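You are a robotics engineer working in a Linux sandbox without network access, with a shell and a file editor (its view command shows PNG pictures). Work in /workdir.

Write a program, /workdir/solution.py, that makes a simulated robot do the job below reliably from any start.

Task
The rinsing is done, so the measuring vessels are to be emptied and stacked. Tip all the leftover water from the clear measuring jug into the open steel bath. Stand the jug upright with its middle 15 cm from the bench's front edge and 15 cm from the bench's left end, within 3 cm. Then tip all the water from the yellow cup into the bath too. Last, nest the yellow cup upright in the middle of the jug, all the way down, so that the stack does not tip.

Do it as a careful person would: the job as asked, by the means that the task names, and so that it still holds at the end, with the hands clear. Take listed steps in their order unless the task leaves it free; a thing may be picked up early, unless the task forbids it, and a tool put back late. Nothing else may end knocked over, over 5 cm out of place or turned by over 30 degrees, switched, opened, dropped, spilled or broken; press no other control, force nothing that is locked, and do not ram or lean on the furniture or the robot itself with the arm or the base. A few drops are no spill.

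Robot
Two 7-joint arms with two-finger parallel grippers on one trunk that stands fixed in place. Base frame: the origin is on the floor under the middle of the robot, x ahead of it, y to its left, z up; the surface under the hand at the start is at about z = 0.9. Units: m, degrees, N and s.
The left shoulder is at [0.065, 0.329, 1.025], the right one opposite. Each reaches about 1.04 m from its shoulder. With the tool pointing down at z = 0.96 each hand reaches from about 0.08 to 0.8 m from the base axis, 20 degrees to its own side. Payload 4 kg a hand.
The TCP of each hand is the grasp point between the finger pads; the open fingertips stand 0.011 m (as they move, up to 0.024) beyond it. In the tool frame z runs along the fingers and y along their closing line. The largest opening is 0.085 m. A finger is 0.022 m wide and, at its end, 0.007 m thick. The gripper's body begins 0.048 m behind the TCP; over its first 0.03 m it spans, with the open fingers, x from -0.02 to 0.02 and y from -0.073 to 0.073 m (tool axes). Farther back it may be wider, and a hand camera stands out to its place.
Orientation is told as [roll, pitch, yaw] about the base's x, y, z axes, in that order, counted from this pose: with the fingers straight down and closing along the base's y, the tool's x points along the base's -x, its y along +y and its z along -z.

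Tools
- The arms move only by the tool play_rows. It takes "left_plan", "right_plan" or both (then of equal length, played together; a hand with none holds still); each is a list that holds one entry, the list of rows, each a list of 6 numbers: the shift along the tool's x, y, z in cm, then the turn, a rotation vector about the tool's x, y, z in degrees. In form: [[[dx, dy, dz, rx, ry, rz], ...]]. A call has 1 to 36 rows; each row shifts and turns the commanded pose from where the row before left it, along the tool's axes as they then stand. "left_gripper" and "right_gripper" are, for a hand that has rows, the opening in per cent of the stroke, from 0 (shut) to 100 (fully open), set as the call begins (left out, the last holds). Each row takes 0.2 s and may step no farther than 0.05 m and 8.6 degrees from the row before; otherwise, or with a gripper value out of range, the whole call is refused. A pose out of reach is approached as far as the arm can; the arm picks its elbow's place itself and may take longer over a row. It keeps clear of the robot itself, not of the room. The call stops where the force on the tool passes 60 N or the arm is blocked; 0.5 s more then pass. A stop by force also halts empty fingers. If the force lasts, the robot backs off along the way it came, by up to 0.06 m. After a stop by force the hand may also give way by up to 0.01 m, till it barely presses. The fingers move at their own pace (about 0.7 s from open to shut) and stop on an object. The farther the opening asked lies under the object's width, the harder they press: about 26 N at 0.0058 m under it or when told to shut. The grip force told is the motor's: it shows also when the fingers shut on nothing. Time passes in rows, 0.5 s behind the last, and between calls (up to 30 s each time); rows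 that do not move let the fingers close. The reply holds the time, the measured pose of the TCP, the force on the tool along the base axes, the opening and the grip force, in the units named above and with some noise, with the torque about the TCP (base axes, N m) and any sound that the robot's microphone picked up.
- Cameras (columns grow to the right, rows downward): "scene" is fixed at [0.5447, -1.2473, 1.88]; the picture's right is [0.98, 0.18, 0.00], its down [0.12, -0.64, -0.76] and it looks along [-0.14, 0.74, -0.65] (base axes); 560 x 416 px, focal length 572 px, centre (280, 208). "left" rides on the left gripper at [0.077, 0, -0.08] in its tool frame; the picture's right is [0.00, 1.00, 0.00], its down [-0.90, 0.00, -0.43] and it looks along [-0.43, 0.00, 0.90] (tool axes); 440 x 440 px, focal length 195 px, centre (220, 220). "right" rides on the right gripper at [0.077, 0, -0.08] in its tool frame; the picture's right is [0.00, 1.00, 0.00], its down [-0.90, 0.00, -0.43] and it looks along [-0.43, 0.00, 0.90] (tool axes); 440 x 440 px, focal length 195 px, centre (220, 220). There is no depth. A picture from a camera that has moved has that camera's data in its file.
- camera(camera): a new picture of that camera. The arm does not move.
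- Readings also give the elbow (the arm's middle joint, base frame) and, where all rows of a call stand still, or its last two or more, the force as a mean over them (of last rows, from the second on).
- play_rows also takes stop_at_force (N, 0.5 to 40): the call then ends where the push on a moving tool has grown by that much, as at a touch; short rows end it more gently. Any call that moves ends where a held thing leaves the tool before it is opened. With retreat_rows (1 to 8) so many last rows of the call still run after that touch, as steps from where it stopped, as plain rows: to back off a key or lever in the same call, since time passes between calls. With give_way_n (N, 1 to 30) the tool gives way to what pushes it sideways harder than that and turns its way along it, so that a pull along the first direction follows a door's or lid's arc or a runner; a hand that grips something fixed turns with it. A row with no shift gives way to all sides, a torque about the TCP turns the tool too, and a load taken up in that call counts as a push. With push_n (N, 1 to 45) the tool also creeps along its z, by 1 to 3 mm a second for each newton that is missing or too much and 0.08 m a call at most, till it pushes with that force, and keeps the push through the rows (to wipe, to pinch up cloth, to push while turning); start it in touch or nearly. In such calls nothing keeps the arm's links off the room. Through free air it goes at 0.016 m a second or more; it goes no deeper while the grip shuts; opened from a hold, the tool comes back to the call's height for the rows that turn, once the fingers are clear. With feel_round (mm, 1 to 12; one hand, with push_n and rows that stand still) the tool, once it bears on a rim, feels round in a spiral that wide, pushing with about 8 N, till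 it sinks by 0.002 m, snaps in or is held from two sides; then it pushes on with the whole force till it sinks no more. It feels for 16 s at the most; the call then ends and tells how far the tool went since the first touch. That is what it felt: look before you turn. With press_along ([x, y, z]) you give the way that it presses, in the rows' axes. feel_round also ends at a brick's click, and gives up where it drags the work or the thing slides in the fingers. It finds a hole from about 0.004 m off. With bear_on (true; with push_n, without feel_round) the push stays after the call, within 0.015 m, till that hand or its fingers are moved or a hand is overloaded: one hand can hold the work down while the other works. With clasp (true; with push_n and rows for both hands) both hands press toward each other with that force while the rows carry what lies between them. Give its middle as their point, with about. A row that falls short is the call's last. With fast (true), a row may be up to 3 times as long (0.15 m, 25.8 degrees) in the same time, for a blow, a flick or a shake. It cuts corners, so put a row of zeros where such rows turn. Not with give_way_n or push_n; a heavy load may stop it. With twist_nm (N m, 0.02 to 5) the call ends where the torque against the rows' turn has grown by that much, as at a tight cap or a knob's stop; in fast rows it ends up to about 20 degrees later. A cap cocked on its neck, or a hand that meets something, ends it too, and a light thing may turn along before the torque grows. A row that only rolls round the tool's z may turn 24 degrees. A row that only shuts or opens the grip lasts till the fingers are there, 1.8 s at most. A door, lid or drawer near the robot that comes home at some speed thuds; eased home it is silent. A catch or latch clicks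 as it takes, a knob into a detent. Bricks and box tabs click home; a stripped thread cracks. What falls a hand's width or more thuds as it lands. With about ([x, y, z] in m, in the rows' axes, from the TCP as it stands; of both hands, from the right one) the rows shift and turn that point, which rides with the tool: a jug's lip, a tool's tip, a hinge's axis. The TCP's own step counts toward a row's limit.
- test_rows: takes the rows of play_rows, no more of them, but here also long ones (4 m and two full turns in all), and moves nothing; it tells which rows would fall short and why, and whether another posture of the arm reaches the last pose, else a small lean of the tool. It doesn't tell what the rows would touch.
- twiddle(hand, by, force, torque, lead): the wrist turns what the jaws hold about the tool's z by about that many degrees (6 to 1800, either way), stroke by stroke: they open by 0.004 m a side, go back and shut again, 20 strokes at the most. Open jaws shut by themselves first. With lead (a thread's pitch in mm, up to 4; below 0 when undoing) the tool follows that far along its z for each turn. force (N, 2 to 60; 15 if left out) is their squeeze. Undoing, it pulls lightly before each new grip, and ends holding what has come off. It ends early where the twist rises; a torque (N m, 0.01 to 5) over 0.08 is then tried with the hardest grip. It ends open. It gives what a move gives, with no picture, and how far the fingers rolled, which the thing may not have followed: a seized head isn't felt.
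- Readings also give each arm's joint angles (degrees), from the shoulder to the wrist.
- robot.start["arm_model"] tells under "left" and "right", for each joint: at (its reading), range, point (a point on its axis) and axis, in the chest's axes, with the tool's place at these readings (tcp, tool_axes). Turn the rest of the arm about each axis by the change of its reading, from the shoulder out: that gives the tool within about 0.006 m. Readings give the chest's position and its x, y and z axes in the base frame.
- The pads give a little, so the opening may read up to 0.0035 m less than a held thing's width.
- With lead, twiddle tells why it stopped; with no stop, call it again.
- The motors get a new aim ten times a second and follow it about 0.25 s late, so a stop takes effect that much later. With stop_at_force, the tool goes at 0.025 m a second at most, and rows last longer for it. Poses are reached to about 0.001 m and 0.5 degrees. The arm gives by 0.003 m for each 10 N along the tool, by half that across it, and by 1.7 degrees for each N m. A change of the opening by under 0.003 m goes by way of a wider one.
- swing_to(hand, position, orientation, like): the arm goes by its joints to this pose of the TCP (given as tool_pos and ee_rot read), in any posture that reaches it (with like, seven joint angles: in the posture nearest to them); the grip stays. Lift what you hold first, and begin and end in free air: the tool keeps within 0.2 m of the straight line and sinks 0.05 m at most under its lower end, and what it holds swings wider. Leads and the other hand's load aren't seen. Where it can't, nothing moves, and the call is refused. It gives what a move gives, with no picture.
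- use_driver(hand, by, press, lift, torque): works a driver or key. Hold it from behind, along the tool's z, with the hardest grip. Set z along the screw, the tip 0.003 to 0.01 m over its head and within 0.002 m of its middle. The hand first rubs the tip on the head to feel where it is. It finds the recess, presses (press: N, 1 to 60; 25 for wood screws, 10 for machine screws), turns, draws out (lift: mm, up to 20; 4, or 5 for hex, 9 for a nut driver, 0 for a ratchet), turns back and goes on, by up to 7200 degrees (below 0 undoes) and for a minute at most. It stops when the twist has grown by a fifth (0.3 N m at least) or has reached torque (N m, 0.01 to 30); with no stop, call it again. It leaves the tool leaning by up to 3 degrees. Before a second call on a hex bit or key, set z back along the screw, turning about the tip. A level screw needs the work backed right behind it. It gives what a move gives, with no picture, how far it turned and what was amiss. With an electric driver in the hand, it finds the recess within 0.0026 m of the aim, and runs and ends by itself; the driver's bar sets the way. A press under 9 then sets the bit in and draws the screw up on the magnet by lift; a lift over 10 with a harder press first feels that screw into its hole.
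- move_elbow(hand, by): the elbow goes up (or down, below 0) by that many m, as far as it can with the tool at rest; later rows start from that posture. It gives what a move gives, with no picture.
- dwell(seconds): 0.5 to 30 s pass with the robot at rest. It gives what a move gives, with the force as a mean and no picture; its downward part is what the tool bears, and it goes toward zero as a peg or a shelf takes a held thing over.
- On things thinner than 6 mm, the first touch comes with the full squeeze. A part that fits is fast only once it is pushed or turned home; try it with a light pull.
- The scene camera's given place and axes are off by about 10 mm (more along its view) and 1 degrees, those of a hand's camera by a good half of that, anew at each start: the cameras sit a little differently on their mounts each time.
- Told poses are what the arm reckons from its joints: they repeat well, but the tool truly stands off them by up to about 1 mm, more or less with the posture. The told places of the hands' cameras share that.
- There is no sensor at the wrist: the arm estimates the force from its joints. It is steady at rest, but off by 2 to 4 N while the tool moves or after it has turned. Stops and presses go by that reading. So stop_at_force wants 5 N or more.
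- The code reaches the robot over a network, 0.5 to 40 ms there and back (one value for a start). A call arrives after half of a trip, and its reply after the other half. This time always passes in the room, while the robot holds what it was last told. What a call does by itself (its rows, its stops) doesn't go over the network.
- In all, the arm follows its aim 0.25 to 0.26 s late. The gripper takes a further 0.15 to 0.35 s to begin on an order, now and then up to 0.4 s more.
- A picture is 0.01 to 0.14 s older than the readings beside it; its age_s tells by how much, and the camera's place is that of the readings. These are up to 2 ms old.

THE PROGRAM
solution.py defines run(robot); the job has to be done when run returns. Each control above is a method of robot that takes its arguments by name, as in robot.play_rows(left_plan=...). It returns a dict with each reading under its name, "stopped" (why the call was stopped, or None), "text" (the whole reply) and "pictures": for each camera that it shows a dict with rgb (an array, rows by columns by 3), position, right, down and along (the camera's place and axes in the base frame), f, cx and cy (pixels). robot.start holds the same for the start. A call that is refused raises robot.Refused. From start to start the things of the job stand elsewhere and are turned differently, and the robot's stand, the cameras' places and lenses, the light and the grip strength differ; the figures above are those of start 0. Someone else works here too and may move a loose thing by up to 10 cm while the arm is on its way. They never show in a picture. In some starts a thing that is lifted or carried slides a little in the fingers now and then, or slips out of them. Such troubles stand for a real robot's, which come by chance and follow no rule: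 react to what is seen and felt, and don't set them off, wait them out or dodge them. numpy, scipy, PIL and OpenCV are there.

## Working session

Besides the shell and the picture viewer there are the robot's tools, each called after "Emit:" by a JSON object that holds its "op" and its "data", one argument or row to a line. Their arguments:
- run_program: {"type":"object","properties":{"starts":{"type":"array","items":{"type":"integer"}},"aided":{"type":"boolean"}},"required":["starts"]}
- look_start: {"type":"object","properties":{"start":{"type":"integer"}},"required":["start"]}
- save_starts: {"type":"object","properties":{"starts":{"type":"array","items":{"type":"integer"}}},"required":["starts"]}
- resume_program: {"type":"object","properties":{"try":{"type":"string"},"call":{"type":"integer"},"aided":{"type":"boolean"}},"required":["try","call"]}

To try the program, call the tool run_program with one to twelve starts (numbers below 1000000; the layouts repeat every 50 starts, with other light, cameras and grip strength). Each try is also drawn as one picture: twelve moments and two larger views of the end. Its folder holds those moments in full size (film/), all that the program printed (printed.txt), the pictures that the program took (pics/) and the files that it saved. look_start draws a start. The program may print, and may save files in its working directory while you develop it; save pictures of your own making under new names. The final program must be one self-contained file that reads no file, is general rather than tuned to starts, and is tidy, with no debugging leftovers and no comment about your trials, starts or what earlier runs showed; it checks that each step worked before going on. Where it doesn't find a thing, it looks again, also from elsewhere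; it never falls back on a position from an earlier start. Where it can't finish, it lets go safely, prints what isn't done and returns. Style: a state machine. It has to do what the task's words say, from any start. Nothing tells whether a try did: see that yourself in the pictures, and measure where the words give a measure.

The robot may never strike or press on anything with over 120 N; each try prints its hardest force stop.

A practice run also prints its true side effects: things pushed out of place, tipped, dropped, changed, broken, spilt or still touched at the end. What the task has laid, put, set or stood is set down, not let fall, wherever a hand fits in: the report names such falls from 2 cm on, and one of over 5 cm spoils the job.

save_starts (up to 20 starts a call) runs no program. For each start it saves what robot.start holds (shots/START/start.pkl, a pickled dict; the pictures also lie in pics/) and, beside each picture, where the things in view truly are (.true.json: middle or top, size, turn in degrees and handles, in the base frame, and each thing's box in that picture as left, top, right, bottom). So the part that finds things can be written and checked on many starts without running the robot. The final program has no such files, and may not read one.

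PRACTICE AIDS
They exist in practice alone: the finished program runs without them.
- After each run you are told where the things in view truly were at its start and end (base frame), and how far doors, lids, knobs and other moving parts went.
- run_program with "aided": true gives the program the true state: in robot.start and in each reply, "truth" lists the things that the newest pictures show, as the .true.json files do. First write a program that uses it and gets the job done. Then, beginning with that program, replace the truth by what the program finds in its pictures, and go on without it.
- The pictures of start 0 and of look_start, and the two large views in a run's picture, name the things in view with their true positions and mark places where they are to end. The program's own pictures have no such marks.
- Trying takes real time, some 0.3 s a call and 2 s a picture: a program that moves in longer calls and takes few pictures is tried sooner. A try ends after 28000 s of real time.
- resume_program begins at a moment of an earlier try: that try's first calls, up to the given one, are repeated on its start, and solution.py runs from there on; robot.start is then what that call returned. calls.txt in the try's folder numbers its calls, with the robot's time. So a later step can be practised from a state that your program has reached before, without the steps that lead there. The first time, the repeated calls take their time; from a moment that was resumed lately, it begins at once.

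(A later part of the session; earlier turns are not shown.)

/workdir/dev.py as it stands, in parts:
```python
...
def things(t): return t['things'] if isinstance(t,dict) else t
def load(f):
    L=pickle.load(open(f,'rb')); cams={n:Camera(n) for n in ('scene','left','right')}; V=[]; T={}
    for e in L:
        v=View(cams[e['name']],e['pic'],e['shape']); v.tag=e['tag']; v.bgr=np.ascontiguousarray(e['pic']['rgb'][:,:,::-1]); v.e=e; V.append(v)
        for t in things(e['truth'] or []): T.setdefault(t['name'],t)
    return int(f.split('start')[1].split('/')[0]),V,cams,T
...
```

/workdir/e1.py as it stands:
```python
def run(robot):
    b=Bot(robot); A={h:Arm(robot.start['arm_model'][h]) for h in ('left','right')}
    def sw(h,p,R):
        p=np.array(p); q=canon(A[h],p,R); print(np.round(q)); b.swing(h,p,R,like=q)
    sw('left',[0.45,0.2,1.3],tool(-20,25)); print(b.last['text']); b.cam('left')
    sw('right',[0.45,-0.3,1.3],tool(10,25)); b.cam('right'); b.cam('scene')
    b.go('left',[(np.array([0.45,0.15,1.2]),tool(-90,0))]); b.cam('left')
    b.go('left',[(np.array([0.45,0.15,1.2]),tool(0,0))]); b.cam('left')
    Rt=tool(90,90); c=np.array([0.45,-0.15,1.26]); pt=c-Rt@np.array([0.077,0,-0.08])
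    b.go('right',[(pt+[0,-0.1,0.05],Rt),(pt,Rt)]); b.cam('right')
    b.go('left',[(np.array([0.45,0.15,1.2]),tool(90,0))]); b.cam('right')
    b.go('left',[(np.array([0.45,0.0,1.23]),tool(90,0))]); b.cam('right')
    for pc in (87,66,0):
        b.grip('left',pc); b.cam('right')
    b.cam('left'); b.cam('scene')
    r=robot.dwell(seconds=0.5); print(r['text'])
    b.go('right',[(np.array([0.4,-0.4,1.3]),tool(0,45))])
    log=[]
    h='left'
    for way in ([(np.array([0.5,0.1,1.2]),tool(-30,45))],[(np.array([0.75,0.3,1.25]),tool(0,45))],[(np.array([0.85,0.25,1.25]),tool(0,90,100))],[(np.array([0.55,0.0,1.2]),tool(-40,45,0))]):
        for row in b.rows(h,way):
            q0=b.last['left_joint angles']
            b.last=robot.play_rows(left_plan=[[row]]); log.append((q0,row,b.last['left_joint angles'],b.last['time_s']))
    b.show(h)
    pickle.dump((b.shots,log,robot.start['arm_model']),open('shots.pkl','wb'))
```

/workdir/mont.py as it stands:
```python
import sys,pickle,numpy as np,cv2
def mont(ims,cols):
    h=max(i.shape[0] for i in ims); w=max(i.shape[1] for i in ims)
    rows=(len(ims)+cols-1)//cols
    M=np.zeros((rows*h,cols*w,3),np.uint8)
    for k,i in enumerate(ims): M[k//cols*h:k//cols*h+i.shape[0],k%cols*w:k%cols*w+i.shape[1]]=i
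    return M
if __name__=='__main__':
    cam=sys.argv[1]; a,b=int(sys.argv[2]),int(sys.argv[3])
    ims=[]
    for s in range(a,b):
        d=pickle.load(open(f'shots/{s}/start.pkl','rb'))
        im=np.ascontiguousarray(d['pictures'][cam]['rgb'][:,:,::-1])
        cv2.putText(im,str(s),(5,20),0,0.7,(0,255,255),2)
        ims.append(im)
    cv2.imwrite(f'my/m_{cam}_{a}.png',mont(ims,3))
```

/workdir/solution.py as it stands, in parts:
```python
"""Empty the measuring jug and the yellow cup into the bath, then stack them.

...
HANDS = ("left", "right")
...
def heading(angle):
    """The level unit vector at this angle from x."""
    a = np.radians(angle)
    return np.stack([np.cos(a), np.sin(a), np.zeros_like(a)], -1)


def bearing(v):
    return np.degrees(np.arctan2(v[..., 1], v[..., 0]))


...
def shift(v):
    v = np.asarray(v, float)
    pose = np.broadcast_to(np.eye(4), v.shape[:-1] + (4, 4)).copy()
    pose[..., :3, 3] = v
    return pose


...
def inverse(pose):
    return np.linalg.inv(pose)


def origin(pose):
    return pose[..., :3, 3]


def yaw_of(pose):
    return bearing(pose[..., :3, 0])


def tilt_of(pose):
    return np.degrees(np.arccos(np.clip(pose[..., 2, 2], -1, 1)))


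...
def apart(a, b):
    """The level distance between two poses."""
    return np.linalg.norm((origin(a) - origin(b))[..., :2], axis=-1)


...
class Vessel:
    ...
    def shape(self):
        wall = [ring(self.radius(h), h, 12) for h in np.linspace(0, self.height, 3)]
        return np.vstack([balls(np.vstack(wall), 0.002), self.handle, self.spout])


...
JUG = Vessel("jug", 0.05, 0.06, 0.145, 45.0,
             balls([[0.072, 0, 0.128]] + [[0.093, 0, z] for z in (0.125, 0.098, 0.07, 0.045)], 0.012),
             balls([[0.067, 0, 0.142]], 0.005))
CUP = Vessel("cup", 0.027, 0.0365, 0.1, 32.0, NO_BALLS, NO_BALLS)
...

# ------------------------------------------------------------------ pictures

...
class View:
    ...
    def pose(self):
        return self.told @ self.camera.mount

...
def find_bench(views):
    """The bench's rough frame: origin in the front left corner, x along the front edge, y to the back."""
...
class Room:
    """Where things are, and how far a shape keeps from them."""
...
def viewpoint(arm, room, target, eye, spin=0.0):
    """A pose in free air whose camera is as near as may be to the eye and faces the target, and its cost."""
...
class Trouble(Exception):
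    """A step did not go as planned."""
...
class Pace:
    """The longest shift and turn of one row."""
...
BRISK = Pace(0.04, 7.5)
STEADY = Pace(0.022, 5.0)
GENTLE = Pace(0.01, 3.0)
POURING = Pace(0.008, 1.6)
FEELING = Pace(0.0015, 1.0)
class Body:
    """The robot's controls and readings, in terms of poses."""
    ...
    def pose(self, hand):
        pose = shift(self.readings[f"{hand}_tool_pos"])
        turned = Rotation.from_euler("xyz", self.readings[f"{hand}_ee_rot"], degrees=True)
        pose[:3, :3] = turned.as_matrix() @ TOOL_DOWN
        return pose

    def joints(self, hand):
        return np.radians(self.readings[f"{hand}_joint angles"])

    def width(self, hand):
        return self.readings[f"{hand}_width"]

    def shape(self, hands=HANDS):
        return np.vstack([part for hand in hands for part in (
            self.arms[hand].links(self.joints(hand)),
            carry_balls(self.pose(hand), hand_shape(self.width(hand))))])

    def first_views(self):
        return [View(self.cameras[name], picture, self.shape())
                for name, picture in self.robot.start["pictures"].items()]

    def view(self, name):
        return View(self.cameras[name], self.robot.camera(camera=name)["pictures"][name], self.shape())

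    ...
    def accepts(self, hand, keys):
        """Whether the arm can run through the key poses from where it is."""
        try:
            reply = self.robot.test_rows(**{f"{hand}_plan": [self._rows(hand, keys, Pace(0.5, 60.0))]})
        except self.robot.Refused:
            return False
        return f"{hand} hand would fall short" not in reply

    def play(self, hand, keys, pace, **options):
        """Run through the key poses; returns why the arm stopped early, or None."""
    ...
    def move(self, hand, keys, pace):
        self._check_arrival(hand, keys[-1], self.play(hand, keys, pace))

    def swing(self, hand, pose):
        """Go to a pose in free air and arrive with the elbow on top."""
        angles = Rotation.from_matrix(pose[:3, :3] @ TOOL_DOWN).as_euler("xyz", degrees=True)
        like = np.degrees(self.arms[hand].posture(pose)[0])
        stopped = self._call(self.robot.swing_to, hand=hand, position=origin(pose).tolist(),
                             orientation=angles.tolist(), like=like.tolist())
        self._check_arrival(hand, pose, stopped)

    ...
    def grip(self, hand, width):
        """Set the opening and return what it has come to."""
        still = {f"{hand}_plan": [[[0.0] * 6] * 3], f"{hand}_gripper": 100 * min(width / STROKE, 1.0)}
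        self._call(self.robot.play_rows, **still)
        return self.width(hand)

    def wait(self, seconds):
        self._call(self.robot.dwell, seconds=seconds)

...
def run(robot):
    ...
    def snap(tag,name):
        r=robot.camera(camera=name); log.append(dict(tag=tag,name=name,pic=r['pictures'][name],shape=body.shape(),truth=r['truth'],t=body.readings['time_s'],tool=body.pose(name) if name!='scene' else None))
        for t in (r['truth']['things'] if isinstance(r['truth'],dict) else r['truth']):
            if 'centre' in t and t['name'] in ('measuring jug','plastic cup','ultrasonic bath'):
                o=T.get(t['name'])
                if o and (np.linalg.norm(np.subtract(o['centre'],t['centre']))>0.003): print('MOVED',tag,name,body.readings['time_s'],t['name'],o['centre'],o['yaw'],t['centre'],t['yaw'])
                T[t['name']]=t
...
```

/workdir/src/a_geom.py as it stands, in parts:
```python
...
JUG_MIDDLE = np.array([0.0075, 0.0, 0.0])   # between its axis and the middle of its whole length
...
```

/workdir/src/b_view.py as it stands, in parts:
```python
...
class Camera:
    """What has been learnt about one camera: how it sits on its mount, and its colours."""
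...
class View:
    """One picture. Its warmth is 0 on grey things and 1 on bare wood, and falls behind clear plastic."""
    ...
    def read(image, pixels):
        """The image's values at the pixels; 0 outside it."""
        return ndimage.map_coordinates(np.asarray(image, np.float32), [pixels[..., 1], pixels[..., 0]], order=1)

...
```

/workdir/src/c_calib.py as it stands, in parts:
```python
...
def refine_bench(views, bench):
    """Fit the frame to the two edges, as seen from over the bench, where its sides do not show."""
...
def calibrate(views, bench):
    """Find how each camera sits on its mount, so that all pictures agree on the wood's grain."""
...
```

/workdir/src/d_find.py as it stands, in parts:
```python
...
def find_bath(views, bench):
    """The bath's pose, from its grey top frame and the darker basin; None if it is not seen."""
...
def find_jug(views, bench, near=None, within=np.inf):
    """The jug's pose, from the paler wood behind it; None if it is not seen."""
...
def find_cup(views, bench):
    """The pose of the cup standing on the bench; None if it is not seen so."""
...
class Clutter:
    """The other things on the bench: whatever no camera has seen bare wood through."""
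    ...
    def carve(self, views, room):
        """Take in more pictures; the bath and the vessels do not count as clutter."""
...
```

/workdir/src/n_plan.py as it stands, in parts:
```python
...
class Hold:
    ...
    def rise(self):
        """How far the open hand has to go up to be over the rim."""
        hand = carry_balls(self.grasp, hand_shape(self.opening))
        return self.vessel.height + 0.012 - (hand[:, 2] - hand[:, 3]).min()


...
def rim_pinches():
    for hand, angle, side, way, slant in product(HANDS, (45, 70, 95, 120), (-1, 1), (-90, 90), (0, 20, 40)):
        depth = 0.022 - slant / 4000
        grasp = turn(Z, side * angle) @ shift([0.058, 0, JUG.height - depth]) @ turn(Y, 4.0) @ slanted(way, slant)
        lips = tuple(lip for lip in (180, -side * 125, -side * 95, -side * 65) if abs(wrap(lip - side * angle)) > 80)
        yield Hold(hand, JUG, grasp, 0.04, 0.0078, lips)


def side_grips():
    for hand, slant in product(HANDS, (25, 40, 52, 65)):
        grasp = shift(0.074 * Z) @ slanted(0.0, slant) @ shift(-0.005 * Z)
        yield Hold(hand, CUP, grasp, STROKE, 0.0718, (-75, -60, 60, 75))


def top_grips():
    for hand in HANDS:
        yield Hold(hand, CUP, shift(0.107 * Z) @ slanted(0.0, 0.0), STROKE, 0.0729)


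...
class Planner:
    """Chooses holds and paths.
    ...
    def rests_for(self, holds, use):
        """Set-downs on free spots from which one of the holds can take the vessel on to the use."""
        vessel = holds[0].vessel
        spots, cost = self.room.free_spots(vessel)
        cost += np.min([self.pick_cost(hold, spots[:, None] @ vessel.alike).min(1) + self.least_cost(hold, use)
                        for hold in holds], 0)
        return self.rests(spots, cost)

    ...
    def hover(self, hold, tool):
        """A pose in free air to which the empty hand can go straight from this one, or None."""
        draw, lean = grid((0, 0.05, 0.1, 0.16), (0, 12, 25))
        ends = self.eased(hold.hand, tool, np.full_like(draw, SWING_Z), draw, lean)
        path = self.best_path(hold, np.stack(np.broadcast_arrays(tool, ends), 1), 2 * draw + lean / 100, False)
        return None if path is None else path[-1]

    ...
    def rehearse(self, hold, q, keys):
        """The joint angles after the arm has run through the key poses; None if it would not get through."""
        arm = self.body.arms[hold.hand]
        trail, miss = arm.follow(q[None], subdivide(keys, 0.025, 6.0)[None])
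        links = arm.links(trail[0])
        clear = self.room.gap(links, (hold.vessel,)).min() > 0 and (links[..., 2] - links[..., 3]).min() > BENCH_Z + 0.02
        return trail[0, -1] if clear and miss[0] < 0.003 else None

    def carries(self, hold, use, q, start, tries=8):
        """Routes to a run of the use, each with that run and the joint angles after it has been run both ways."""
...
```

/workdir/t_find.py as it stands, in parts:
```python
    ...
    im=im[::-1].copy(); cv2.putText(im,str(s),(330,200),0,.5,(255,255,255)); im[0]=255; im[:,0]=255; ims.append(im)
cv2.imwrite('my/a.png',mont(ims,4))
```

```bash
cd /workdir && cat > src/s_job.py <<'EOF'


# ------------------------------------------------------------------- the job

class State(Enum):
    SURVEY = auto()
    CHOOSE = auto()
    TAKE = auto()
    POUR = auto()
    SET_DOWN = auto()
    NEST = auto()
    INSPECT = auto()
    RECOVER = auto()
    END = auto()


class Job:
    """The state machine: each state's method does one step, checks it and returns the next state."""

    MOST_SETBACKS = 3
    SURVEY_SPOTS = (((0.15, 0.15), -55), ((0.35, 0.4), 0), ((0.55, 0.15), 55))

    def __init__(self, robot):
        self.body = Body(robot)
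        self.room = Room(None)
        self.planner = Planner(self.body, self.room)
        self.emptied = set()
        self.nested = False
        self.hold = self.place = self.hover = None
        self.agenda = []
        self.views = []

    def run(self):
        state, setbacks = State.SURVEY, 0
        while state is not State.END:
            try:
                state = getattr(self, state.name.lower())()
            except Trouble as trouble:
                print(f"{state.name}: {trouble}")
                setbacks += 1
                state = State.RECOVER if setbacks <= self.MOST_SETBACKS else State.END

    # looking

    def on_bench(self, along, inward):
        return origin(self.room.bench @ shift([along, inward, 0]))

    def park(self, hand):
        arm = self.body.arms[hand]
        eye = arm.shoulder + 0.42 * heading(35 * np.sign(arm.shoulder[1])) + 0.4 * Z
        self.body.swing(hand, viewpoint(arm, self.room, self.on_bench(0.3, 0.3), eye)[0])

    def look(self, hand, target, height, spin=0.0):
        try:
            self.body.swing(hand, viewpoint(self.body.arms[hand], self.room, target, target + height * Z, spin)[0])
        except Trouble:
            return []
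        return [self.body.view(hand)]

    def find(self, vessel, views, near=None, within=np.inf):
        if vessel is JUG:
            return find_jug(views, self.room.bench, near, within)
        return find_cup(views, self.room.bench)

    # states

    def survey(self):
        body, room = self.body, self.room
        first = body.first_views()
        room.bench = find_bench(first)
        for hand in HANDS:
            body.move(hand, [shift(0.09 * Z) @ body.pose(hand)], BRISK)
            self.park(hand)
        views = [body.view(name) for name in body.cameras]
        room.bench = find_bench(first + views)
        for hand in HANDS:
            for spot, spin in self.SURVEY_SPOTS:
                views += self.look(hand, self.on_bench(*spot), 0.5, spin)
            self.park(hand)
        room.bench = find_bench(first + views)
        calibrate(first + views, room.bench)
        room.bench = refine_bench(first + views, room.bench)
        room.bath = find_bath(views, room.bench)
        for vessel in (JUG, CUP):
            room.places[vessel] = self.find(vessel, views)
        room.clutter = Clutter(room.bench)
        room.clutter.carve(views, room)
        return State.CHOOSE

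    def choose(self):
        planner, room = self.planner, self.room
        pour = (State.POUR, planner.pours)
        if JUG not in self.emptied:
            holds, agenda = rim_pinches(), [pour, (State.SET_DOWN, planner.stands)]
        elif apart(room.places[JUG] @ shift(JUG_MIDDLE), room.goal) > 0.015:
            holds, agenda = rim_pinches(), [(State.SET_DOWN, planner.stands)]
        elif CUP not in self.emptied:
            holds, agenda = side_grips(), [pour, (State.SET_DOWN, planner.rests_for(list(top_grips()), planner.nests))]
        elif not self.nested:
            holds, agenda = top_grips(), [(State.NEST, planner.nests)]
        else:
            return State.END
        choice = planner.choose(list(holds), [use for _, use in agenda])
        if choice is None:
            raise Trouble("no hold")
        self.hold, self.place, self.hover = choice
        self.agenda = agenda
        return State.TAKE

    def take(self):
        body, hold = self.body, self.hold
        body.swing(hold.hand, self.hover)
        body.grip(hold.hand, hold.opening)
        body.view(hold.hand)
        body.move(hold.hand, [shift(hold.rise() * Z) @ self.place @ hold.grasp], STEADY)
        place = self.find(hold.vessel, [body.view(hold.hand)], self.place, 0.13)
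        if place is None or apart(place, self.place) > 0.012:
            raise Trouble(f"the {hold.vessel.name} is not where it was")
        tool = shift(origin(place) - origin(self.place)) @ self.place @ hold.grasp
        body.move(hold.hand, [shift(hold.rise() * Z) @ tool], GENTLE)
        if body.play(hold.hand, [tool], Pace(0.005, 1), stop_at_force=7):
            raise Trouble("touched early")
        if abs(body.grip(hold.hand, 0) - hold.width) > 0.004:
            raise Trouble("missed")
        body.move(hold.hand, [shift(LIFT * Z) @ tool], GENTLE)
        body.view(hold.hand)
        return self.agenda[0][0]

    def carry(self):
        body, hold = self.body, self.hold
        for route, run, _ in self.planner.carries(hold, self.agenda[0][1], body.joints(hold.hand), body.pose(hold.hand)):
            if body.accepts(hold.hand, [*route, *run]):
                DEBUG["q"] = self.planner.rehearse(hold, body.joints(hold.hand), [body.pose(hold.hand), *route])
                body.move(hold.hand, route, STEADY)
                print("   sim", np.degrees(DEBUG["q"]).round(), "real", np.degrees(body.joints(hold.hand)).round())
                body.view(hold.hand)
                return run
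            print("   not accepted")
        raise Trouble("no way")

    def pour(self):
        body, hold = self.body, self.hold
        run = self.carry()
        body.move(hold.hand, run[1:], POURING)
        body.wait(2.5)
        body.view(hold.hand)
        body.move(hold.hand, run[-2::-1], STEADY)
        self.emptied.add(hold.vessel)
        self.agenda.pop(0)
        return self.agenda[0][0]

    def leave(self, rise):
        body, hold = self.body, self.hold
        above = shift(rise * Z) @ body.pose(hold.hand)
        body.move(hold.hand, [above], STEADY)
        self.views = [body.view(hold.hand)]
        body.move(hold.hand, [self.planner.hover(hold, above)], STEADY)
        self.views.append(body.view(hold.hand))
        self.park(hold.hand)

    def set_down(self):
        body, hold = self.body, self.hold
        run = self.carry()
        if not body.play(hold.hand, [shift(-0.012 * Z) @ run[-1]], FEELING, stop_at_force=5):
            raise Trouble("no touch")
        print("   touch at", body.pose(hold.hand)[2, 3] - run[-1][2, 3])
        self.room.places[hold.vessel] = run[-1] @ inverse(hold.grasp)
        body.grip(hold.hand, hold.opening)
        self.leave(hold.rise())
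        return State.INSPECT

    def nest(self):
        body, hold = self.body, self.hold
        run = self.carry()
        body.move(hold.hand, run[1:], GENTLE)
        if not body.play(hold.hand, [shift(-(NEST_CLEAR + 0.025) * Z) @ run[-1]], FEELING, stop_at_force=5):
            raise Trouble("no touch")
        print("   touch at", body.pose(hold.hand)[2, 3])
        body.move(hold.hand, [shift(0.002 * Z) @ body.pose(hold.hand)], FEELING)
        body.grip(hold.hand, 0.0808)
        self.room.places[CUP] = self.room.places[JUG]
        self.nested = True
        self.leave(0.06)
        return State.INSPECT

    def inspect(self):
        views = self.views + [self.body.view(name) for name in self.body.cameras]
        self.views = []
        for vessel in (JUG, CUP):
            place = self.find(vessel, views, self.room.places[vessel], 0.13)
            print("   inspect", vessel.name, None if place is None else (origin(place)[:2], yaw_of(place)), DEBUG["q"],
                  "expected", origin(self.room.places[vessel])[:2], yaw_of(self.room.places[vessel]))
            if place is not None:
                self.room.places[vessel] = place
        return State.CHOOSE

    def recover(self):
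        self.body.view(self.hold.hand)
        self.body.view("scene")
        self.body.grip(self.hold.hand, self.hold.opening)
        self.leave(0.03)
        return State.INSPECT


def run(robot):
    Job(robot).run()
EOF
cat > harness.py <<'EOF'


import pickle,time,traceback
np.set_printoptions(precision=4,suppress=True,linewidth=170)
class Spy:
    def __init__(s,r):
        s.r=r; s.start=r.start; s.Refused=r.Refused; s.log=[]; s.T={}; s.n=0; s.job=None; s.see(r.start)
    def see(s,r):
        t=r.get('truth') or []
        for t in (t['things'] if isinstance(t,dict) else t):
            o=s.T.get(t['name']); s.T[t['name']]=t
            if t['name'] in ('measuring jug','plastic cup','ultrasonic bath') and (o is None or np.linalg.norm(np.subtract(o['centre'],t['centre']))>0.0025 or abs(o['tilt']-t['tilt'])>1):
                print('      TRUE',t['name'],t['centre'],t['yaw'],'tilt',t['tilt'],{k:v for k,v in t.items() if k not in('name','centre','size','yaw','tilt','foot_top_z','handles','box')} or '')
    def __getattr__(s,name):
        def call(**kw):
            s.n+=1; r=getattr(s.r,name)(**kw); b=s.job.body
            if name=='camera':
                c=kw['camera']; h=s.job.hold
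                s.log.append(dict(n=s.n,tag=s.tag,name=c,pic=r['pictures'][c],shape=b.shape(),truth=r.get('truth'),tools={k:b.pose(k) for k in HANDS},widths={k:b.width(k) for k in HANDS},hold=h and (h.hand,h.vessel.name,h.grasp)))
                print('   %d cam %s'%(s.n,c))
            elif name!='test_rows':
                h=kw.get('hand') or ('left' if 'left_plan' in kw else 'right' if 'right_plan' in kw else s.job.hold.hand if s.job.hold else 'left')
                ex={k:r[k] for k in r if not k.startswith(('left_','right_','chest')) and k not in('text','truth','pictures','stopped','time_s')}
                print('   %d %s %s t%.0f'%(s.n,name[:5],h[0],r['time_s']),r[h+'_tool_pos'],'F',r[h+'_force'],'w',r[h+'_width'],r['stopped'] or '',ex or '')
            s.see(r); return r
        return call
def run(robot):
    spy=Spy(robot); job=spy.job=Job(spy)
    def wrapped(name,f):
        def g():
            spy.tag=name; print('==',name); t=time.process_time(); out=f()
            if name=='choose' and out is not State.END:
                h=job.hold; print('   hold',h.hand,h.vessel.name,'a%.0f s%.0f'%(bearing(origin(h.grasp)),180-tilt_of(h.grasp)),'at',origin(job.room.places[h.vessel])[:2],'goal',origin(job.room.goal)[:2],'%.1fs'%(time.process_time()-t))
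            return out
        return g
    for st in State:
        if hasattr(job,st.name.lower()): setattr(job,st.name.lower(),wrapped(st.name.lower(),getattr(job,st.name.lower())))
    try: job.run()
    except Exception: print(traceback.format_exc())
    finally: pickle.dump(dict(log=spy.log,mounts={n:c.mount for n,c in job.body.cameras.items()},bench=job.room.bench),open('job.pkl','wb'))
EOF
cat src/*.py harness.py > solution.py; python -c "import solution"
```

```text
(no output)
```

Emit:
{"op": "run_program", "data": {
  "starts": [0,5],
  "aided": true
}}

```text
start 0: the program ran to its end; ended at 275 s after 149 calls; force stops 0; side effects: none; picture: runs/009_start0/film.png
truly, at the start (base frame, m): measuring jug middle [0.407, -0.342, 0.972], turned -90.0 degrees; ultrasonic bath middle [0.586, -0.287, 0.99], turned 83.0 degrees; plastic cup middle [0.273, -0.591, 0.95], turned 99.0 degrees; ultrasonic bath timer knob middle [0.686, -0.265, 0.932], turned to 0.0 degrees (shut 0.0, open 270.0); tester lid middle [0.473, -0.685, 0.995], turned to -0.0 degrees (shut 0.0, open 100.0)
truly, at the end (base frame, m): measuring jug middle [0.366, -0.244, 0.972], turned 160.0 degrees; ultrasonic bath middle [0.586, -0.287, 0.99], turned 83.0 degrees; fitting bench top top [0.58, -1.3, 0.9], turned -90.0 degrees; plastic cup middle [0.38, -0.249, 0.954], turned 145.0 degrees; tester lid middle [0.473, -0.685, 0.995], turned to -0.0 degrees (shut 0.0, open 100.0); green test button middle [0.418, -0.815, 0.959], slid to -0.0 (shut 0.0, open 0.004)
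truly, parts that move: ultrasonic bath timer knob turns from 0 (shut) to 270 (open) degrees: 0 at the start, 0 to 0 on the way, 0 at the end; tester lid turns from 0 (shut) to 100 (open) degrees: -0 at the start, -0 to -0 on the way, -0 at the end; green test button slides from 0 (shut) to 4 (open) mm: -0 at the start, -0 to -0 on the way, -0 at the end; tester power switch turns from 0 (shut) to 90 (open) degrees: 0 at the start, 0 to 0 on the way, 0 at the end
80.0, -170.0]}
   132 play_ r t252 [0.2986, -0.392, 1.0083] F [-0.2, -1.2, 0.8] w 0.0736  {"right joints allow a turn about the tool's z of": [180.0, -170.0]}
   133 play_ r t253 [0.2984, -0.3917, 1.0365] F [-0.7, -0.3, -0.9] w 0.0736  {"right joints allow a turn about the tool's z of": [180.0, -180.0]}
      TRUE plastic cup [0.298, -0.391, 0.978] 126.0 tilt 0 
   134 cam right
== nest
   136 play_ r t258 [0.3803, -0.2498, 1.1705] F [0.3, 1.1, 0.3] w 0.0728  {"right joints allow a turn about the tool's z of": [170.0, -180.0]}
      TRUE plastic cup [0.38, -0.25, 1.112] 145.0 tilt 1 
   sim [ -1.   3. -16.  81.   1.  96.  -3.] real [ -0.   3. -15.  81.   0.  96.  -2.]
   137 cam right
   138 play_ r t261 [0.3809, -0.2491, 1.0531] F [-1.2, -0.5, 0.0] w 0.0728  {"right joints allow a turn about the tool's z of": [170.0, -180.0]}
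      TRUE plastic cup [0.38, -0.249, 0.995] 145.0 tilt 0 
   139 play_ r t266 [0.3813, -0.2496, 1.02] F [1.6, 0.6, -0.4] w 0.0728 stopped in row 25 (right hand): the force on the tool changed by as much as was asked; the commanded pose now lies on the row's line, as far along as the tool got {"right joints allow a turn about the tool's z of": [170.0, -180.0], 'stopped in row 25 (right hand)': "the force on the tool changed by as much as was asked; the commanded pose now lies on the row's line, as far along as the tool got"}
      TRUE plastic cup [0.381, -0.25, 0.962] 144.0 tilt 0 
   touch at 1.02
   140 play_ r t267 [0.3811, -0.2501, 1.0221] F [1.0, -0.4, -0.6] w 0.0728  {"right joints allow a turn about the tool's z of": [170.0, -180.0]}
   141 play_ r t268 [0.381, -0.2491, 1.0222] F [1.2, -0.4, 0.2] w 0.0808  {"right joints allow a turn about the tool's z of": [170.0, -180.0]}
      TRUE plastic cup [0.38, -0.249, 0.954] 145.0 tilt 0 
   142 play_ r t270 [0.3803, -0.2491, 1.0827] F [1.7, 0.3, -1.0] w 0.0808  {"right joints allow a turn about the tool's z of": [170.0, -180.0]}
   143 cam right
   144 play_ r t271 [0.3809, -0.249, 1.1791] F [0.8, 1.1, -0.7] w 0.0808  {"right joints allow a turn about the tool's z of": [170.0, -180.0]}
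   145 cam right
   146 swing r t274 [0.3711, -0.5095, 1.2815] F [1.0, 1.0, -0.3] w 0.0808  
== inspect
   147 cam scene
   148 cam left
   149 cam right
   inspect jug (array([ 0.3804, -0.2488]), np.float64(-58.00000000000001)) 0.4511256774962335 expected [ 0.3808 -0.2497] 160.0
   inspect cup (array([ 0.3794, -0.2495]), np.float64(0.0)) 0.8003218113286322 expected [ 0.3808 -0.2497] 160.0
== choose

start 5: the program ran to its end; ended at 234 s after 108 calls; force stops 0; side effects: none; picture: runs/009_start5/film.png
truly, at the start (base frame, m): measuring jug middle [0.472, 0.085, 0.972], turned -45.0 degrees; ultrasonic bath middle [0.932, 0.219, 0.99], turned -129.0 degrees; plastic cup middle [0.625, -0.175, 0.95], turned -121.0 degrees; sealant tin middle [0.722, 0.494, 0.925], turned -45.0 degrees
truly, at the end (base frame, m): measuring jug middle [0.485, 0.12, 0.972], turned -64.0 degrees; ultrasonic bath middle [0.932, 0.219, 0.99], turned -129.0 degrees; fitting bench top top [1.365, -0.474, 0.9], turned -45.0 degrees; plastic cup middle [0.48, 0.133, 0.954], turned -127.0 degrees
truly, parts that move: tester lid turns from 0 (shut) to 100 (open) degrees: -0 at the start, -0 to -0 on the way, -0 at the end; ultrasonic bath timer knob turns from 0 (shut) to 270 (open) degrees: 0 at the start, 0 to 0 on the way, 0 at the end; green test button slides from 0 (shut) to 4 (open) mm: -0 at the start, -0 to -0 on the way, -0 at the end; left fitting bench drawer slides from 0 (shut) to 465 (open) mm: 0 at the start, 0 to 0 on the way, 0 at the end; tester power switch turns from 0 (shut) to 90 (open) degrees: 0 at the start, 0 to 0 on the way, 0 at the end; ultrasonic bath power button slides from 0 (shut) to 2 (open) mm: -0 at the start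, -0 to -0 on the way, -0 at the end
.0851  {"left joints allow a turn about the tool's z of": [190.0, -200.0]}
   91 play_ l t210 [0.6265, 0.218, 1.0074] F [0.4, 0.5, 0.0] w 0.073  {"left joints allow a turn about the tool's z of": [190.0, -200.0]}
   92 play_ l t211 [0.6262, 0.2195, 1.0372] F [0.0, 0.0, -0.9] w 0.073  {"left joints allow a turn about the tool's z of": [190.0, -190.0]}
      TRUE plastic cup [0.627, 0.219, 0.98] -118.0 tilt 0 
   93 cam left
== nest
   95 play_ l t215 [0.4799, 0.1339, 1.1715] F [0.2, -0.2, 0.1] w 0.073  {"left joints allow a turn about the tool's z of": [190.0, -190.0]}
      TRUE plastic cup [0.48, 0.133, 1.114] -130.0 tilt 1 
   sim [ 24.  22.  -3.  56.   1. 102.  -2.] real [ 23.  22.  -3.  56.   1. 102.  -2.]
   96 cam left
   97 play_ l t218 [0.4798, 0.1333, 1.0523] F [-0.2, -1.0, -0.9] w 0.073  {"left joints allow a turn about the tool's z of": [230.0, -220.0]}
      TRUE plastic cup [0.48, 0.132, 0.995] -130.0 tilt 0 
   98 play_ l t224 [0.4806, 0.1329, 1.0201] F [0.3, 0.5, 1.4] w 0.073 stopped in row 25 (left hand): the force on the tool changed by as much as was asked; the commanded pose now lies on the row's line, as far along as the tool got {"left joints allow a turn about the tool's z of": [230.0, -230.0], 'stopped in row 25 (left hand)': "the force on the tool changed by as much as was asked; the commanded pose now lies on the row's line, as far along as the tool got"}
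      TRUE plastic cup [0.481, 0.132, 0.963] -130.0 tilt 0 
   touch at 1.0201
   99 play_ l t225 [0.4802, 0.1329, 1.0221] F [0.4, 0.4, -0.3] w 0.073  {"left joints allow a turn about the tool's z of": [230.0, -230.0]}
   100 play_ l t226 [0.4802, 0.1329, 1.0223] F [0.5, 0.4, 0.2] w 0.0806  {"left joints allow a turn about the tool's z of": [230.0, -230.0]}
      TRUE plastic cup [0.48, 0.133, 0.954] -127.0 tilt 0 
   101 play_ l t227 [0.4801, 0.1337, 1.0821] F [1.4, 0.9, 0.5] w 0.0813  {"left joints allow a turn about the tool's z of": [220.0, -190.0]}
   102 cam left
   103 play_ l t229 [0.4808, 0.1323, 1.1801] F [0.4, 0.3, -0.4] w 0.0813  {"left joints allow a turn about the tool's z of": [190.0, -190.0]}
   104 cam left
   105 swing l t234 [0.4027, 0.4915, 1.2813] F [1.4, 0.7, -1.0] w 0.0813  
== inspect
   106 cam scene
   107 cam left
   108 cam right
   inspect jug (array([0.4779, 0.1334]), np.float64(-64.0)) 0.442121997666176 expected [0.4798 0.1331] -66.0
   inspect cup (array([0.4794, 0.1334]), np.float64(0.0)) 0.8414369617162168 expected [0.4798 0.1331] -66.0
== choose
```

```bash
cd /workdir && python - <<'EOF'
s=open('harness.py').read()
s=s.replace("class Spy:","import builtins\nLOG=open('dev.txt','w')\ndef print(*a,**k): builtins.print(*a,file=LOG,flush=True)\nclass Spy:")
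s=s.replace("if not k.startswith(('left_','right_','chest')) and","if not k.startswith(('left_','right_','chest','stopped in')) and 'joints allow' not in k and")
s=s.replace("r['stopped'] or ''","(r['stopped'] or '').replace(\"; the commanded pose now lies on the row's line, as far along as the tool got\",'').replace('the force on the tool changed by as much as was asked','TOUCH')")
open('harness.py','w').write(s)
EOF
for s in 0 5; do echo "#### $s"; sed -e 's/{"[a-z]* joints allow.*//' -e 's/; the commanded.*//' runs/009_start$s/printed.txt | grep -v -E "cam (left|right|scene)" | grep -E "==|inspect|hold|touch|: |TRUE" | cut -c1-170 | head -90; done
```

```text
#### 0
      TRUE measuring jug [0.407, -0.342, 0.972] -90.0 tilt 0 
      TRUE ultrasonic bath [0.586, -0.287, 0.99] 83.0 tilt 0 
      TRUE plastic cup [0.273, -0.591, 0.95] 99.0 tilt 0 
== survey
== choose
   hold right jug a-45 s20 at [ 0.407  -0.3272] goal [ 0.3805 -0.2523] 1.8s
== take
      TRUE measuring jug [0.406, -0.341, 1.003] -89.0 tilt 1 
== pour
      TRUE measuring jug [0.641, -0.345, 1.197] -26.0 tilt 50 
      TRUE measuring jug [0.685, -0.347, 1.197] -26.0 tilt 50 
      TRUE measuring jug [0.637, -0.32, 1.2] 136.0 tilt 103 
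      TRUE measuring jug [0.63, -0.317, 1.205] 139.0 tilt 107 
      TRUE measuring jug [0.684, -0.349, 1.197] -26.0 tilt 50 
== set_down
      TRUE measuring jug [0.338, -0.265, 1.161] 163.0 tilt 4 
      TRUE measuring jug [0.378, -0.247, 1.0] 163.0 tilt 4 
   45 play_ r t124 [0.3618, -0.2028, 1.0327] F [1.2, -1.4, 0.6] w 0.0056 stopped in row 20 (right hand): the force on the tool changed by as much as was asked
      TRUE measuring jug [0.378, -0.247, 0.975] 163.0 tilt 4 
   touch at 0.0046999999999999265
      TRUE measuring jug [0.384, -0.245, 0.972] 166.0 tilt 0 
== inspect
   inspect jug (array([ 0.3984, -0.2495]), np.float64(170.0)) 0.6188702358994432 expected [ 0.3876 -0.2548] 160.0069388880612
   inspect cup (array([ 0.274 , -0.5928]), np.float64(0.0)) 0.8455507960982523 expected [ 0.2738 -0.5921] 0.0
== choose
   hold right cup a180 s52 at [ 0.274  -0.5928] goal [ 0.3805 -0.2523] 1.2s
== take
      TRUE plastic cup [0.273, -0.591, 0.98] 98.0 tilt 1 
== pour
      TRUE plastic cup [0.551, -0.344, 1.161] 63.0 tilt 32 
      TRUE plastic cup [0.554, -0.341, 1.149] 92.0 tilt 86 
      TRUE plastic cup [0.562, -0.326, 1.168] -127.0 tilt 109 
      TRUE plastic cup [0.553, -0.345, 1.162] 60.0 tilt 33 
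== set_down
      TRUE plastic cup [0.373, -0.425, 0.981] 126.0 tilt 1 
   76 play_ r t183 [0.3709, -0.4317, 0.976] F [-1.3, -0.1, -0.1] w 0.0707 stopped in row 23 (right hand): the force on the tool changed by as much as was asked
      TRUE plastic cup [0.373, -0.426, 0.95] 126.0 tilt 1 
   touch at -0.0010783073766282847
== inspect
   inspect jug (array([ 0.3967, -0.2492]), np.float64(170.0)) 0.6464550591478444 expected [ 0.3984 -0.2495] 170.0
   inspect cup (array([ 0.3733, -0.4272]), np.float64(0.0)) 0.8791656298869146 expected [ 0.3721 -0.4273] 66.00693888806119
== choose
   hold right cup a0 s0 at [ 0.3733 -0.4272] goal [ 0.3805 -0.2523] 0.4s
== take
      TRUE plastic cup [0.297, -0.391, 0.95] 126.0 tilt 0 
TAKE: the cup is not where it was
== recover
== inspect
   inspect jug (array([ 0.3981, -0.2498]), np.float64(-59.99999999999999)) 0.6673786171200843 expected [ 0.3967 -0.2492] 170.0
   inspect cup (array([ 0.298 , -0.3922]), np.float64(0.0)) 0.8812298736926729 expected [ 0.3733 -0.4272] 0.0
== choose
   hold left jug a-95 s20 at [ 0.3981 -0.2498] goal [ 0.3805 -0.2523] 0.5s
== take
      TRUE measuring jug [0.387, -0.249, 0.973] 160.0 tilt 1 
      TRUE measuring jug [0.387, -0.248, 1.003] 160.0 tilt 1 
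== set_down
      TRUE measuring jug [0.364, -0.244, 1.002] 160.0 tilt 1 
   115 play_ l t231 [0.3244, -0.2706, 1.0283] F [1.2, -1.6, 2.0] w 0.006 stopped in row 23 (left hand): the force on the tool changed by as much as was asked
      TRUE measuring jug [0.364, -0.245, 0.973] 160.0 tilt 1 
   touch at 0.00029999999999996696
== inspect
   inspect jug (array([ 0.3808, -0.2497]), np.float64(160.0)) 0.6417236688585486 expected [ 0.3768 -0.2458] -59.99306111193881
   inspect cup (array([ 0.2987, -0.3929]), np.float64(0.0)) 0.8662155863195127 expected [ 0.298  -0.3922] 0.0
== choose
   hold right cup a0 s0 at [ 0.2987 -0.3929] goal [ 0.3805 -0.2523] 0.3s
== take
      TRUE plastic cup [0.298, -0.391, 0.978] 126.0 tilt 0 
== nest
      TRUE plastic cup [0.38, -0.25, 1.112] 145.0 tilt 1 
      TRUE plastic cup [0.38, -0.249, 0.995] 145.0 tilt 0 
   139 play_ r t266 [0.3813, -0.2496, 1.02] F [1.6, 0.6, -0.4] w 0.0728 stopped in row 25 (right hand): the force on the tool changed by as much as was asked
      TRUE plastic cup [0.381, -0.25, 0.962] 144.0 tilt 0 
   touch at 1.02
      TRUE plastic cup [0.38, -0.249, 0.954] 145.0 tilt 0 
== inspect
   inspect jug (array([ 0.3804, -0.2488]), np.float64(-58.00000000000001)) 0.4511256774962335 expected [ 0.3808 -0.2497] 160.0
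   inspect cup (array([ 0.3794, -0.2495]), np.float64(0.0)) 0.8003218113286322 expected [ 0.3808 -0.2497] 160.0
== choose
#### 5
      TRUE measuring jug [0.472, 0.085, 0.972] -45.0 tilt 0 
      TRUE ultrasonic bath [0.932, 0.219, 0.99] -129.0 tilt 0 
      TRUE plastic cup [0.625, -0.175, 0.95] -121.0 tilt 0 
== survey
== choose
   hold left jug a-45 s40 at [0.4628 0.0968] goal [0.4836 0.1276] 1.7s
== take
      TRUE measuring jug [0.472, 0.082, 0.973] -44.0 tilt 1 
      TRUE measuring jug [0.471, 0.082, 1.003] -44.0 tilt 1 
== pour
      TRUE measuring jug [0.989, 0.116, 1.203] -57.0 tilt 52 
      TRUE measuring jug [0.959, 0.169, 1.333] 113.0 tilt 104 
      TRUE measuring jug [0.955, 0.177, 1.359] 115.0 tilt 110 
      TRUE measuring jug [0.988, 0.117, 1.203] -57.0 tilt 52 
== set_down
      TRUE measuring jug [0.486, 0.119, 1.004] -64.0 tilt 1 
   43 play_ l t123 [0.4596, 0.0799, 1.033] F [-0.2, -0.1, 1.9] w 0.008 stopped in row 24 (left hand): the force on the tool changed by as much as was asked
      TRUE measuring jug [0.484, 0.12, 0.973] -64.0 tilt 1 
   touch at 0.0
== inspect
   inspect jug (array([0.4782, 0.1335]), np.float64(-64.0)) 0.5698373066175968 expected [0.4805 0.1344] -65.11015759081984
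   inspect cup (array([ 0.6258, -0.1763]), np.float64(0.0)) 0.9298106070439028 expected [ 0.6258 -0.175 ] 0.0
== choose
   hold left cup a180 s65 at [ 0.6258 -0.1763] goal [0.4836 0.1276] 1.2s
== take
      TRUE plastic cup [0.625, -0.176, 0.978] -121.0 tilt 0 
== pour
      TRUE plastic cup [0.916, 0.152, 1.157] -24.0 tilt 32 
      TRUE plastic cup [0.915, 0.158, 1.158] -16.0 tilt 86 
      TRUE plastic cup [0.92, 0.175, 1.178] -12.0 tilt 110 
      TRUE plastic cup [0.915, 0.152, 1.159] -24.0 tilt 32 
== set_down
      TRUE plastic cup [0.627, 0.219, 0.978] -119.0 tilt 0 
   74 play_ l t189 [0.6271, 0.2245, 0.9773] F [-0.1, -0.6, 1.0] w 0.0701 stopped in row 23 (left hand): the force on the tool changed by as much as was asked
      TRUE plastic cup [0.627, 0.219, 0.95] -119.0 tilt 0 
   touch at 0.001186908691296451
== inspect
   inspect jug (array([0.4798, 0.1331]), np.float64(-66.0)) 0.5766752252305508 expected [0.4782 0.1335] -64.0
   inspect cup (array([0.6276, 0.2194]), np.float64(0.0)) 0.9349108391416476 expected [0.6263 0.2203] -93.11015759081988
== choose
   hold left cup a0 s0 at [0.6276 0.2194] goal [0.4836 0.1276] 0.4s
== take
      TRUE plastic cup [0.627, 0.219, 0.98] -118.0 tilt 0 
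== nest
      TRUE plastic cup [0.48, 0.133, 1.114] -130.0 tilt 1 
      TRUE plastic cup [0.48, 0.132, 0.995] -130.0 tilt 0 
   98 play_ l t224 [0.4806, 0.1329, 1.0201] F [0.3, 0.5, 1.4] w 0.073 stopped in row 25 (left hand): the force on the tool changed by as much as was asked
      TRUE plastic cup [0.481, 0.132, 0.963] -130.0 tilt 0 
   touch at 1.0201
      TRUE plastic cup [0.48, 0.133, 0.954] -127.0 tilt 0 
== inspect
   inspect jug (array([0.4779, 0.1334]), np.float64(-64.0)) 0.442121997666176 expected [0.4798 0.1331] -66.0
   inspect cup (array([0.4794, 0.1334]), np.float64(0.0)) 0.8414369617162168 expected [0.4798 0.1331] -66.0
== choose
```

View /workdir/runs/009_start5/film.png

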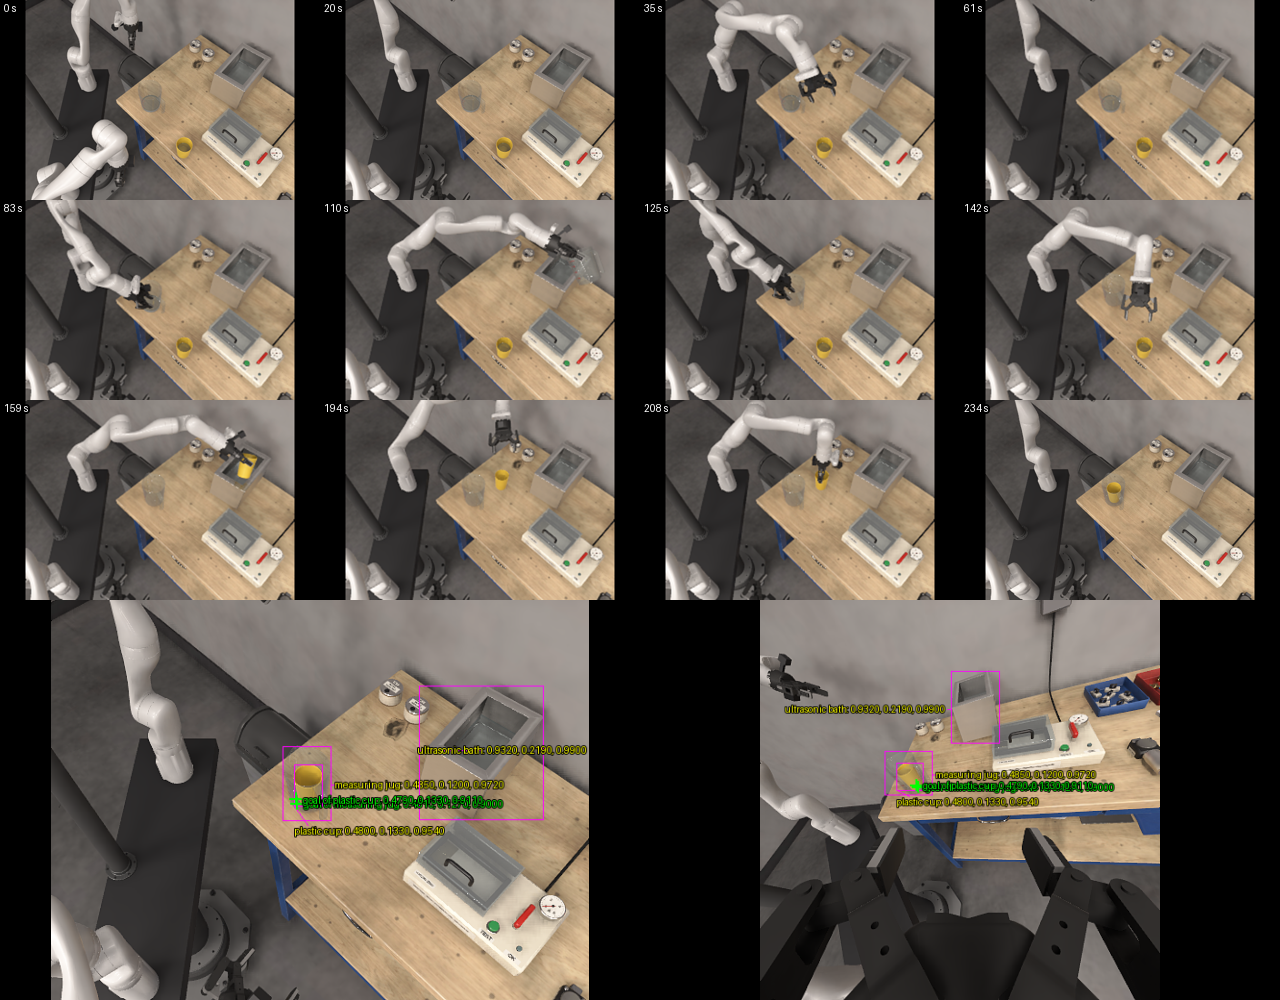

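```bash
cd /workdir && cat >> dev.py <<'EOF'
def jobs(pat): return sorted(glob.glob(f'/workdir/runs/{pat}/job.pkl'))
def loadj(f,keep=lambda e:True):
    d=pickle.load(open(f,'rb')); cams={n:Camera(n) for n in ('scene','left','right')}; V=[]; T={}
    for e in d['log']:
        for t in things(e['truth'] or []): T[t['name']]=t
        if not keep(e) and e['tag']!='survey': continue
        v=View(cams[e['name']],e['pic'],e['shape']); v.tag=e['tag']; v.n=e['n']; v.bgr=np.ascontiguousarray(e['pic']['rgb'][:,:,::-1]); v.e=e; v.T=dict(T)
        if keep(e): V.append(v)
    for n in cams: cams[n].mount=d['mounts'][n]
    return V,d['bench']
def sheet(V,cols=6,size=260,out='my/a.png',f=lambda v:v.bgr):
    ims=[]
    for v in V:
        im=f(v); k=size/im.shape[1]; im=cv2.resize(im,None,fx=k,fy=k,interpolation=cv2.INTER_AREA); cv2.putText(im,'%d %s'%(v.n,v.tag),(3,12),0,.45,(0,255,0)); ims.append(im)
    cv2.imwrite(out,mont(ims,cols))
EOF
python -c "
from dev import *
V,B=loadj(jobs('009_start0')[0],lambda e:e['tag'] not in('survey','inspect'))
sheet(V[:24])
"; grep -n -A12 "== take" runs/009_start0/printed.txt | sed -e 's/{"[a-z]* joints allow.*//' | sed -n 1,45p | cut -c1-150
```

```text
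28:== take
29-   22 swing r t73 [0.3659, -0.3678, 1.1798] F [0.5, 1.0, 2.5] w 0.0852  
30-   23 play_ r t75 [0.3658, -0.3678, 1.1799] F [0.3, 0.8, 2.0] w 0.0405  
31-   24 cam right
32-   25 play_ r t77 [0.3657, -0.3684, 1.0819] F [0.8, -0.2, 1.2] w 0.0405  
33-   26 cam right
34-   27 play_ r t78 [0.3683, -0.3682, 1.0838] F [0.5, 0.4, 0.5] w 0.0405  
35-   28 play_ r t80 [0.3675, -0.3697, 1.0271] F [-0.1, -0.8, 1.4] w 0.0405  
36-   29 play_ r t82 [0.3675, -0.3693, 1.0273] F [0.5, -0.4, 1.7] w 0.006  
37-   30 play_ r t83 [0.3679, -0.3682, 1.0578] F [0.5, 0.4, -2.8] w 0.006  
38-      TRUE measuring jug [0.406, -0.341, 1.003] -89.0 tilt 1 
39-   31 cam right
40-== pour
--
80:== take
81-   55 swing r t138 [0.2705, -0.5948, 1.1804] F [0.5, -0.2, 0.1] w 0.0399  
82-   56 play_ r t140 [0.2705, -0.5948, 1.1805] F [0.5, -0.4, 0.1] w 0.0852  
83-   57 cam right
84-   58 play_ r t143 [0.2704, -0.595, 1.0242] F [0.2, 0.1, -0.1] w 0.0852  
85-   59 cam right
86-   60 play_ r t143 [0.2703, -0.594, 1.0258] F [0.1, -0.2, -1.0] w 0.0852  
87-   61 play_ r t146 [0.2704, -0.5941, 0.9773] F [-1.0, 0.2, 0.4] w 0.0852  
88-   62 play_ r t148 [0.2703, -0.5941, 0.9774] F [-1.1, 0.0, 0.3] w 0.0716  
89-   63 play_ r t149 [0.2701, -0.5932, 1.0069] F [-0.2, -0.4, -1.8] w 0.0716  
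90-      TRUE plastic cup [0.273, -0.591, 0.98] 98.0 tilt 1 
91-   64 cam right
92-== pour
--
127:== take
128-   86 swing r t197 [0.3734, -0.4266, 1.1803] F [-0.9, 0.5, 0.1] w 0.0852  
129-   87 play_ r t198 [0.3734, -0.4268, 1.1804] F [-1.0, 0.4, 0.2] w 0.0852  
130-   88 cam right
131-   89 play_ r t200 [0.3736, -0.4269, 1.0253] F [-2.8, 0.4, 0.0] w 0.0852  
132-      TRUE plastic cup [0.297, -0.391, 0.95] 126.0 tilt 0 
133-   90 cam right
134-TAKE: the cup is not where it was
135-== recover
136-   91 cam right
137-   92 cam scene
138-   93 play_ r t201 [0.3735, -0.427, 1.0258] F [-2.4, 0.6, -0.5] w 0.0852  
139-   94 play_ r t202 [0.3735, -0.4269, 1.056] F [-1.4, -0.1, -0.6] w 0.0852  
--
152:== take
153-   102 swing l t215 [0.3243, -0.2294, 1.1808] F [0.3, 2.7, -5.9] w 0.0852  
154-   103 play_ l t216 [0.3241, -0.2291, 1.1801] F [-0.1, 2.5, -5.5] w 0.0405  
```

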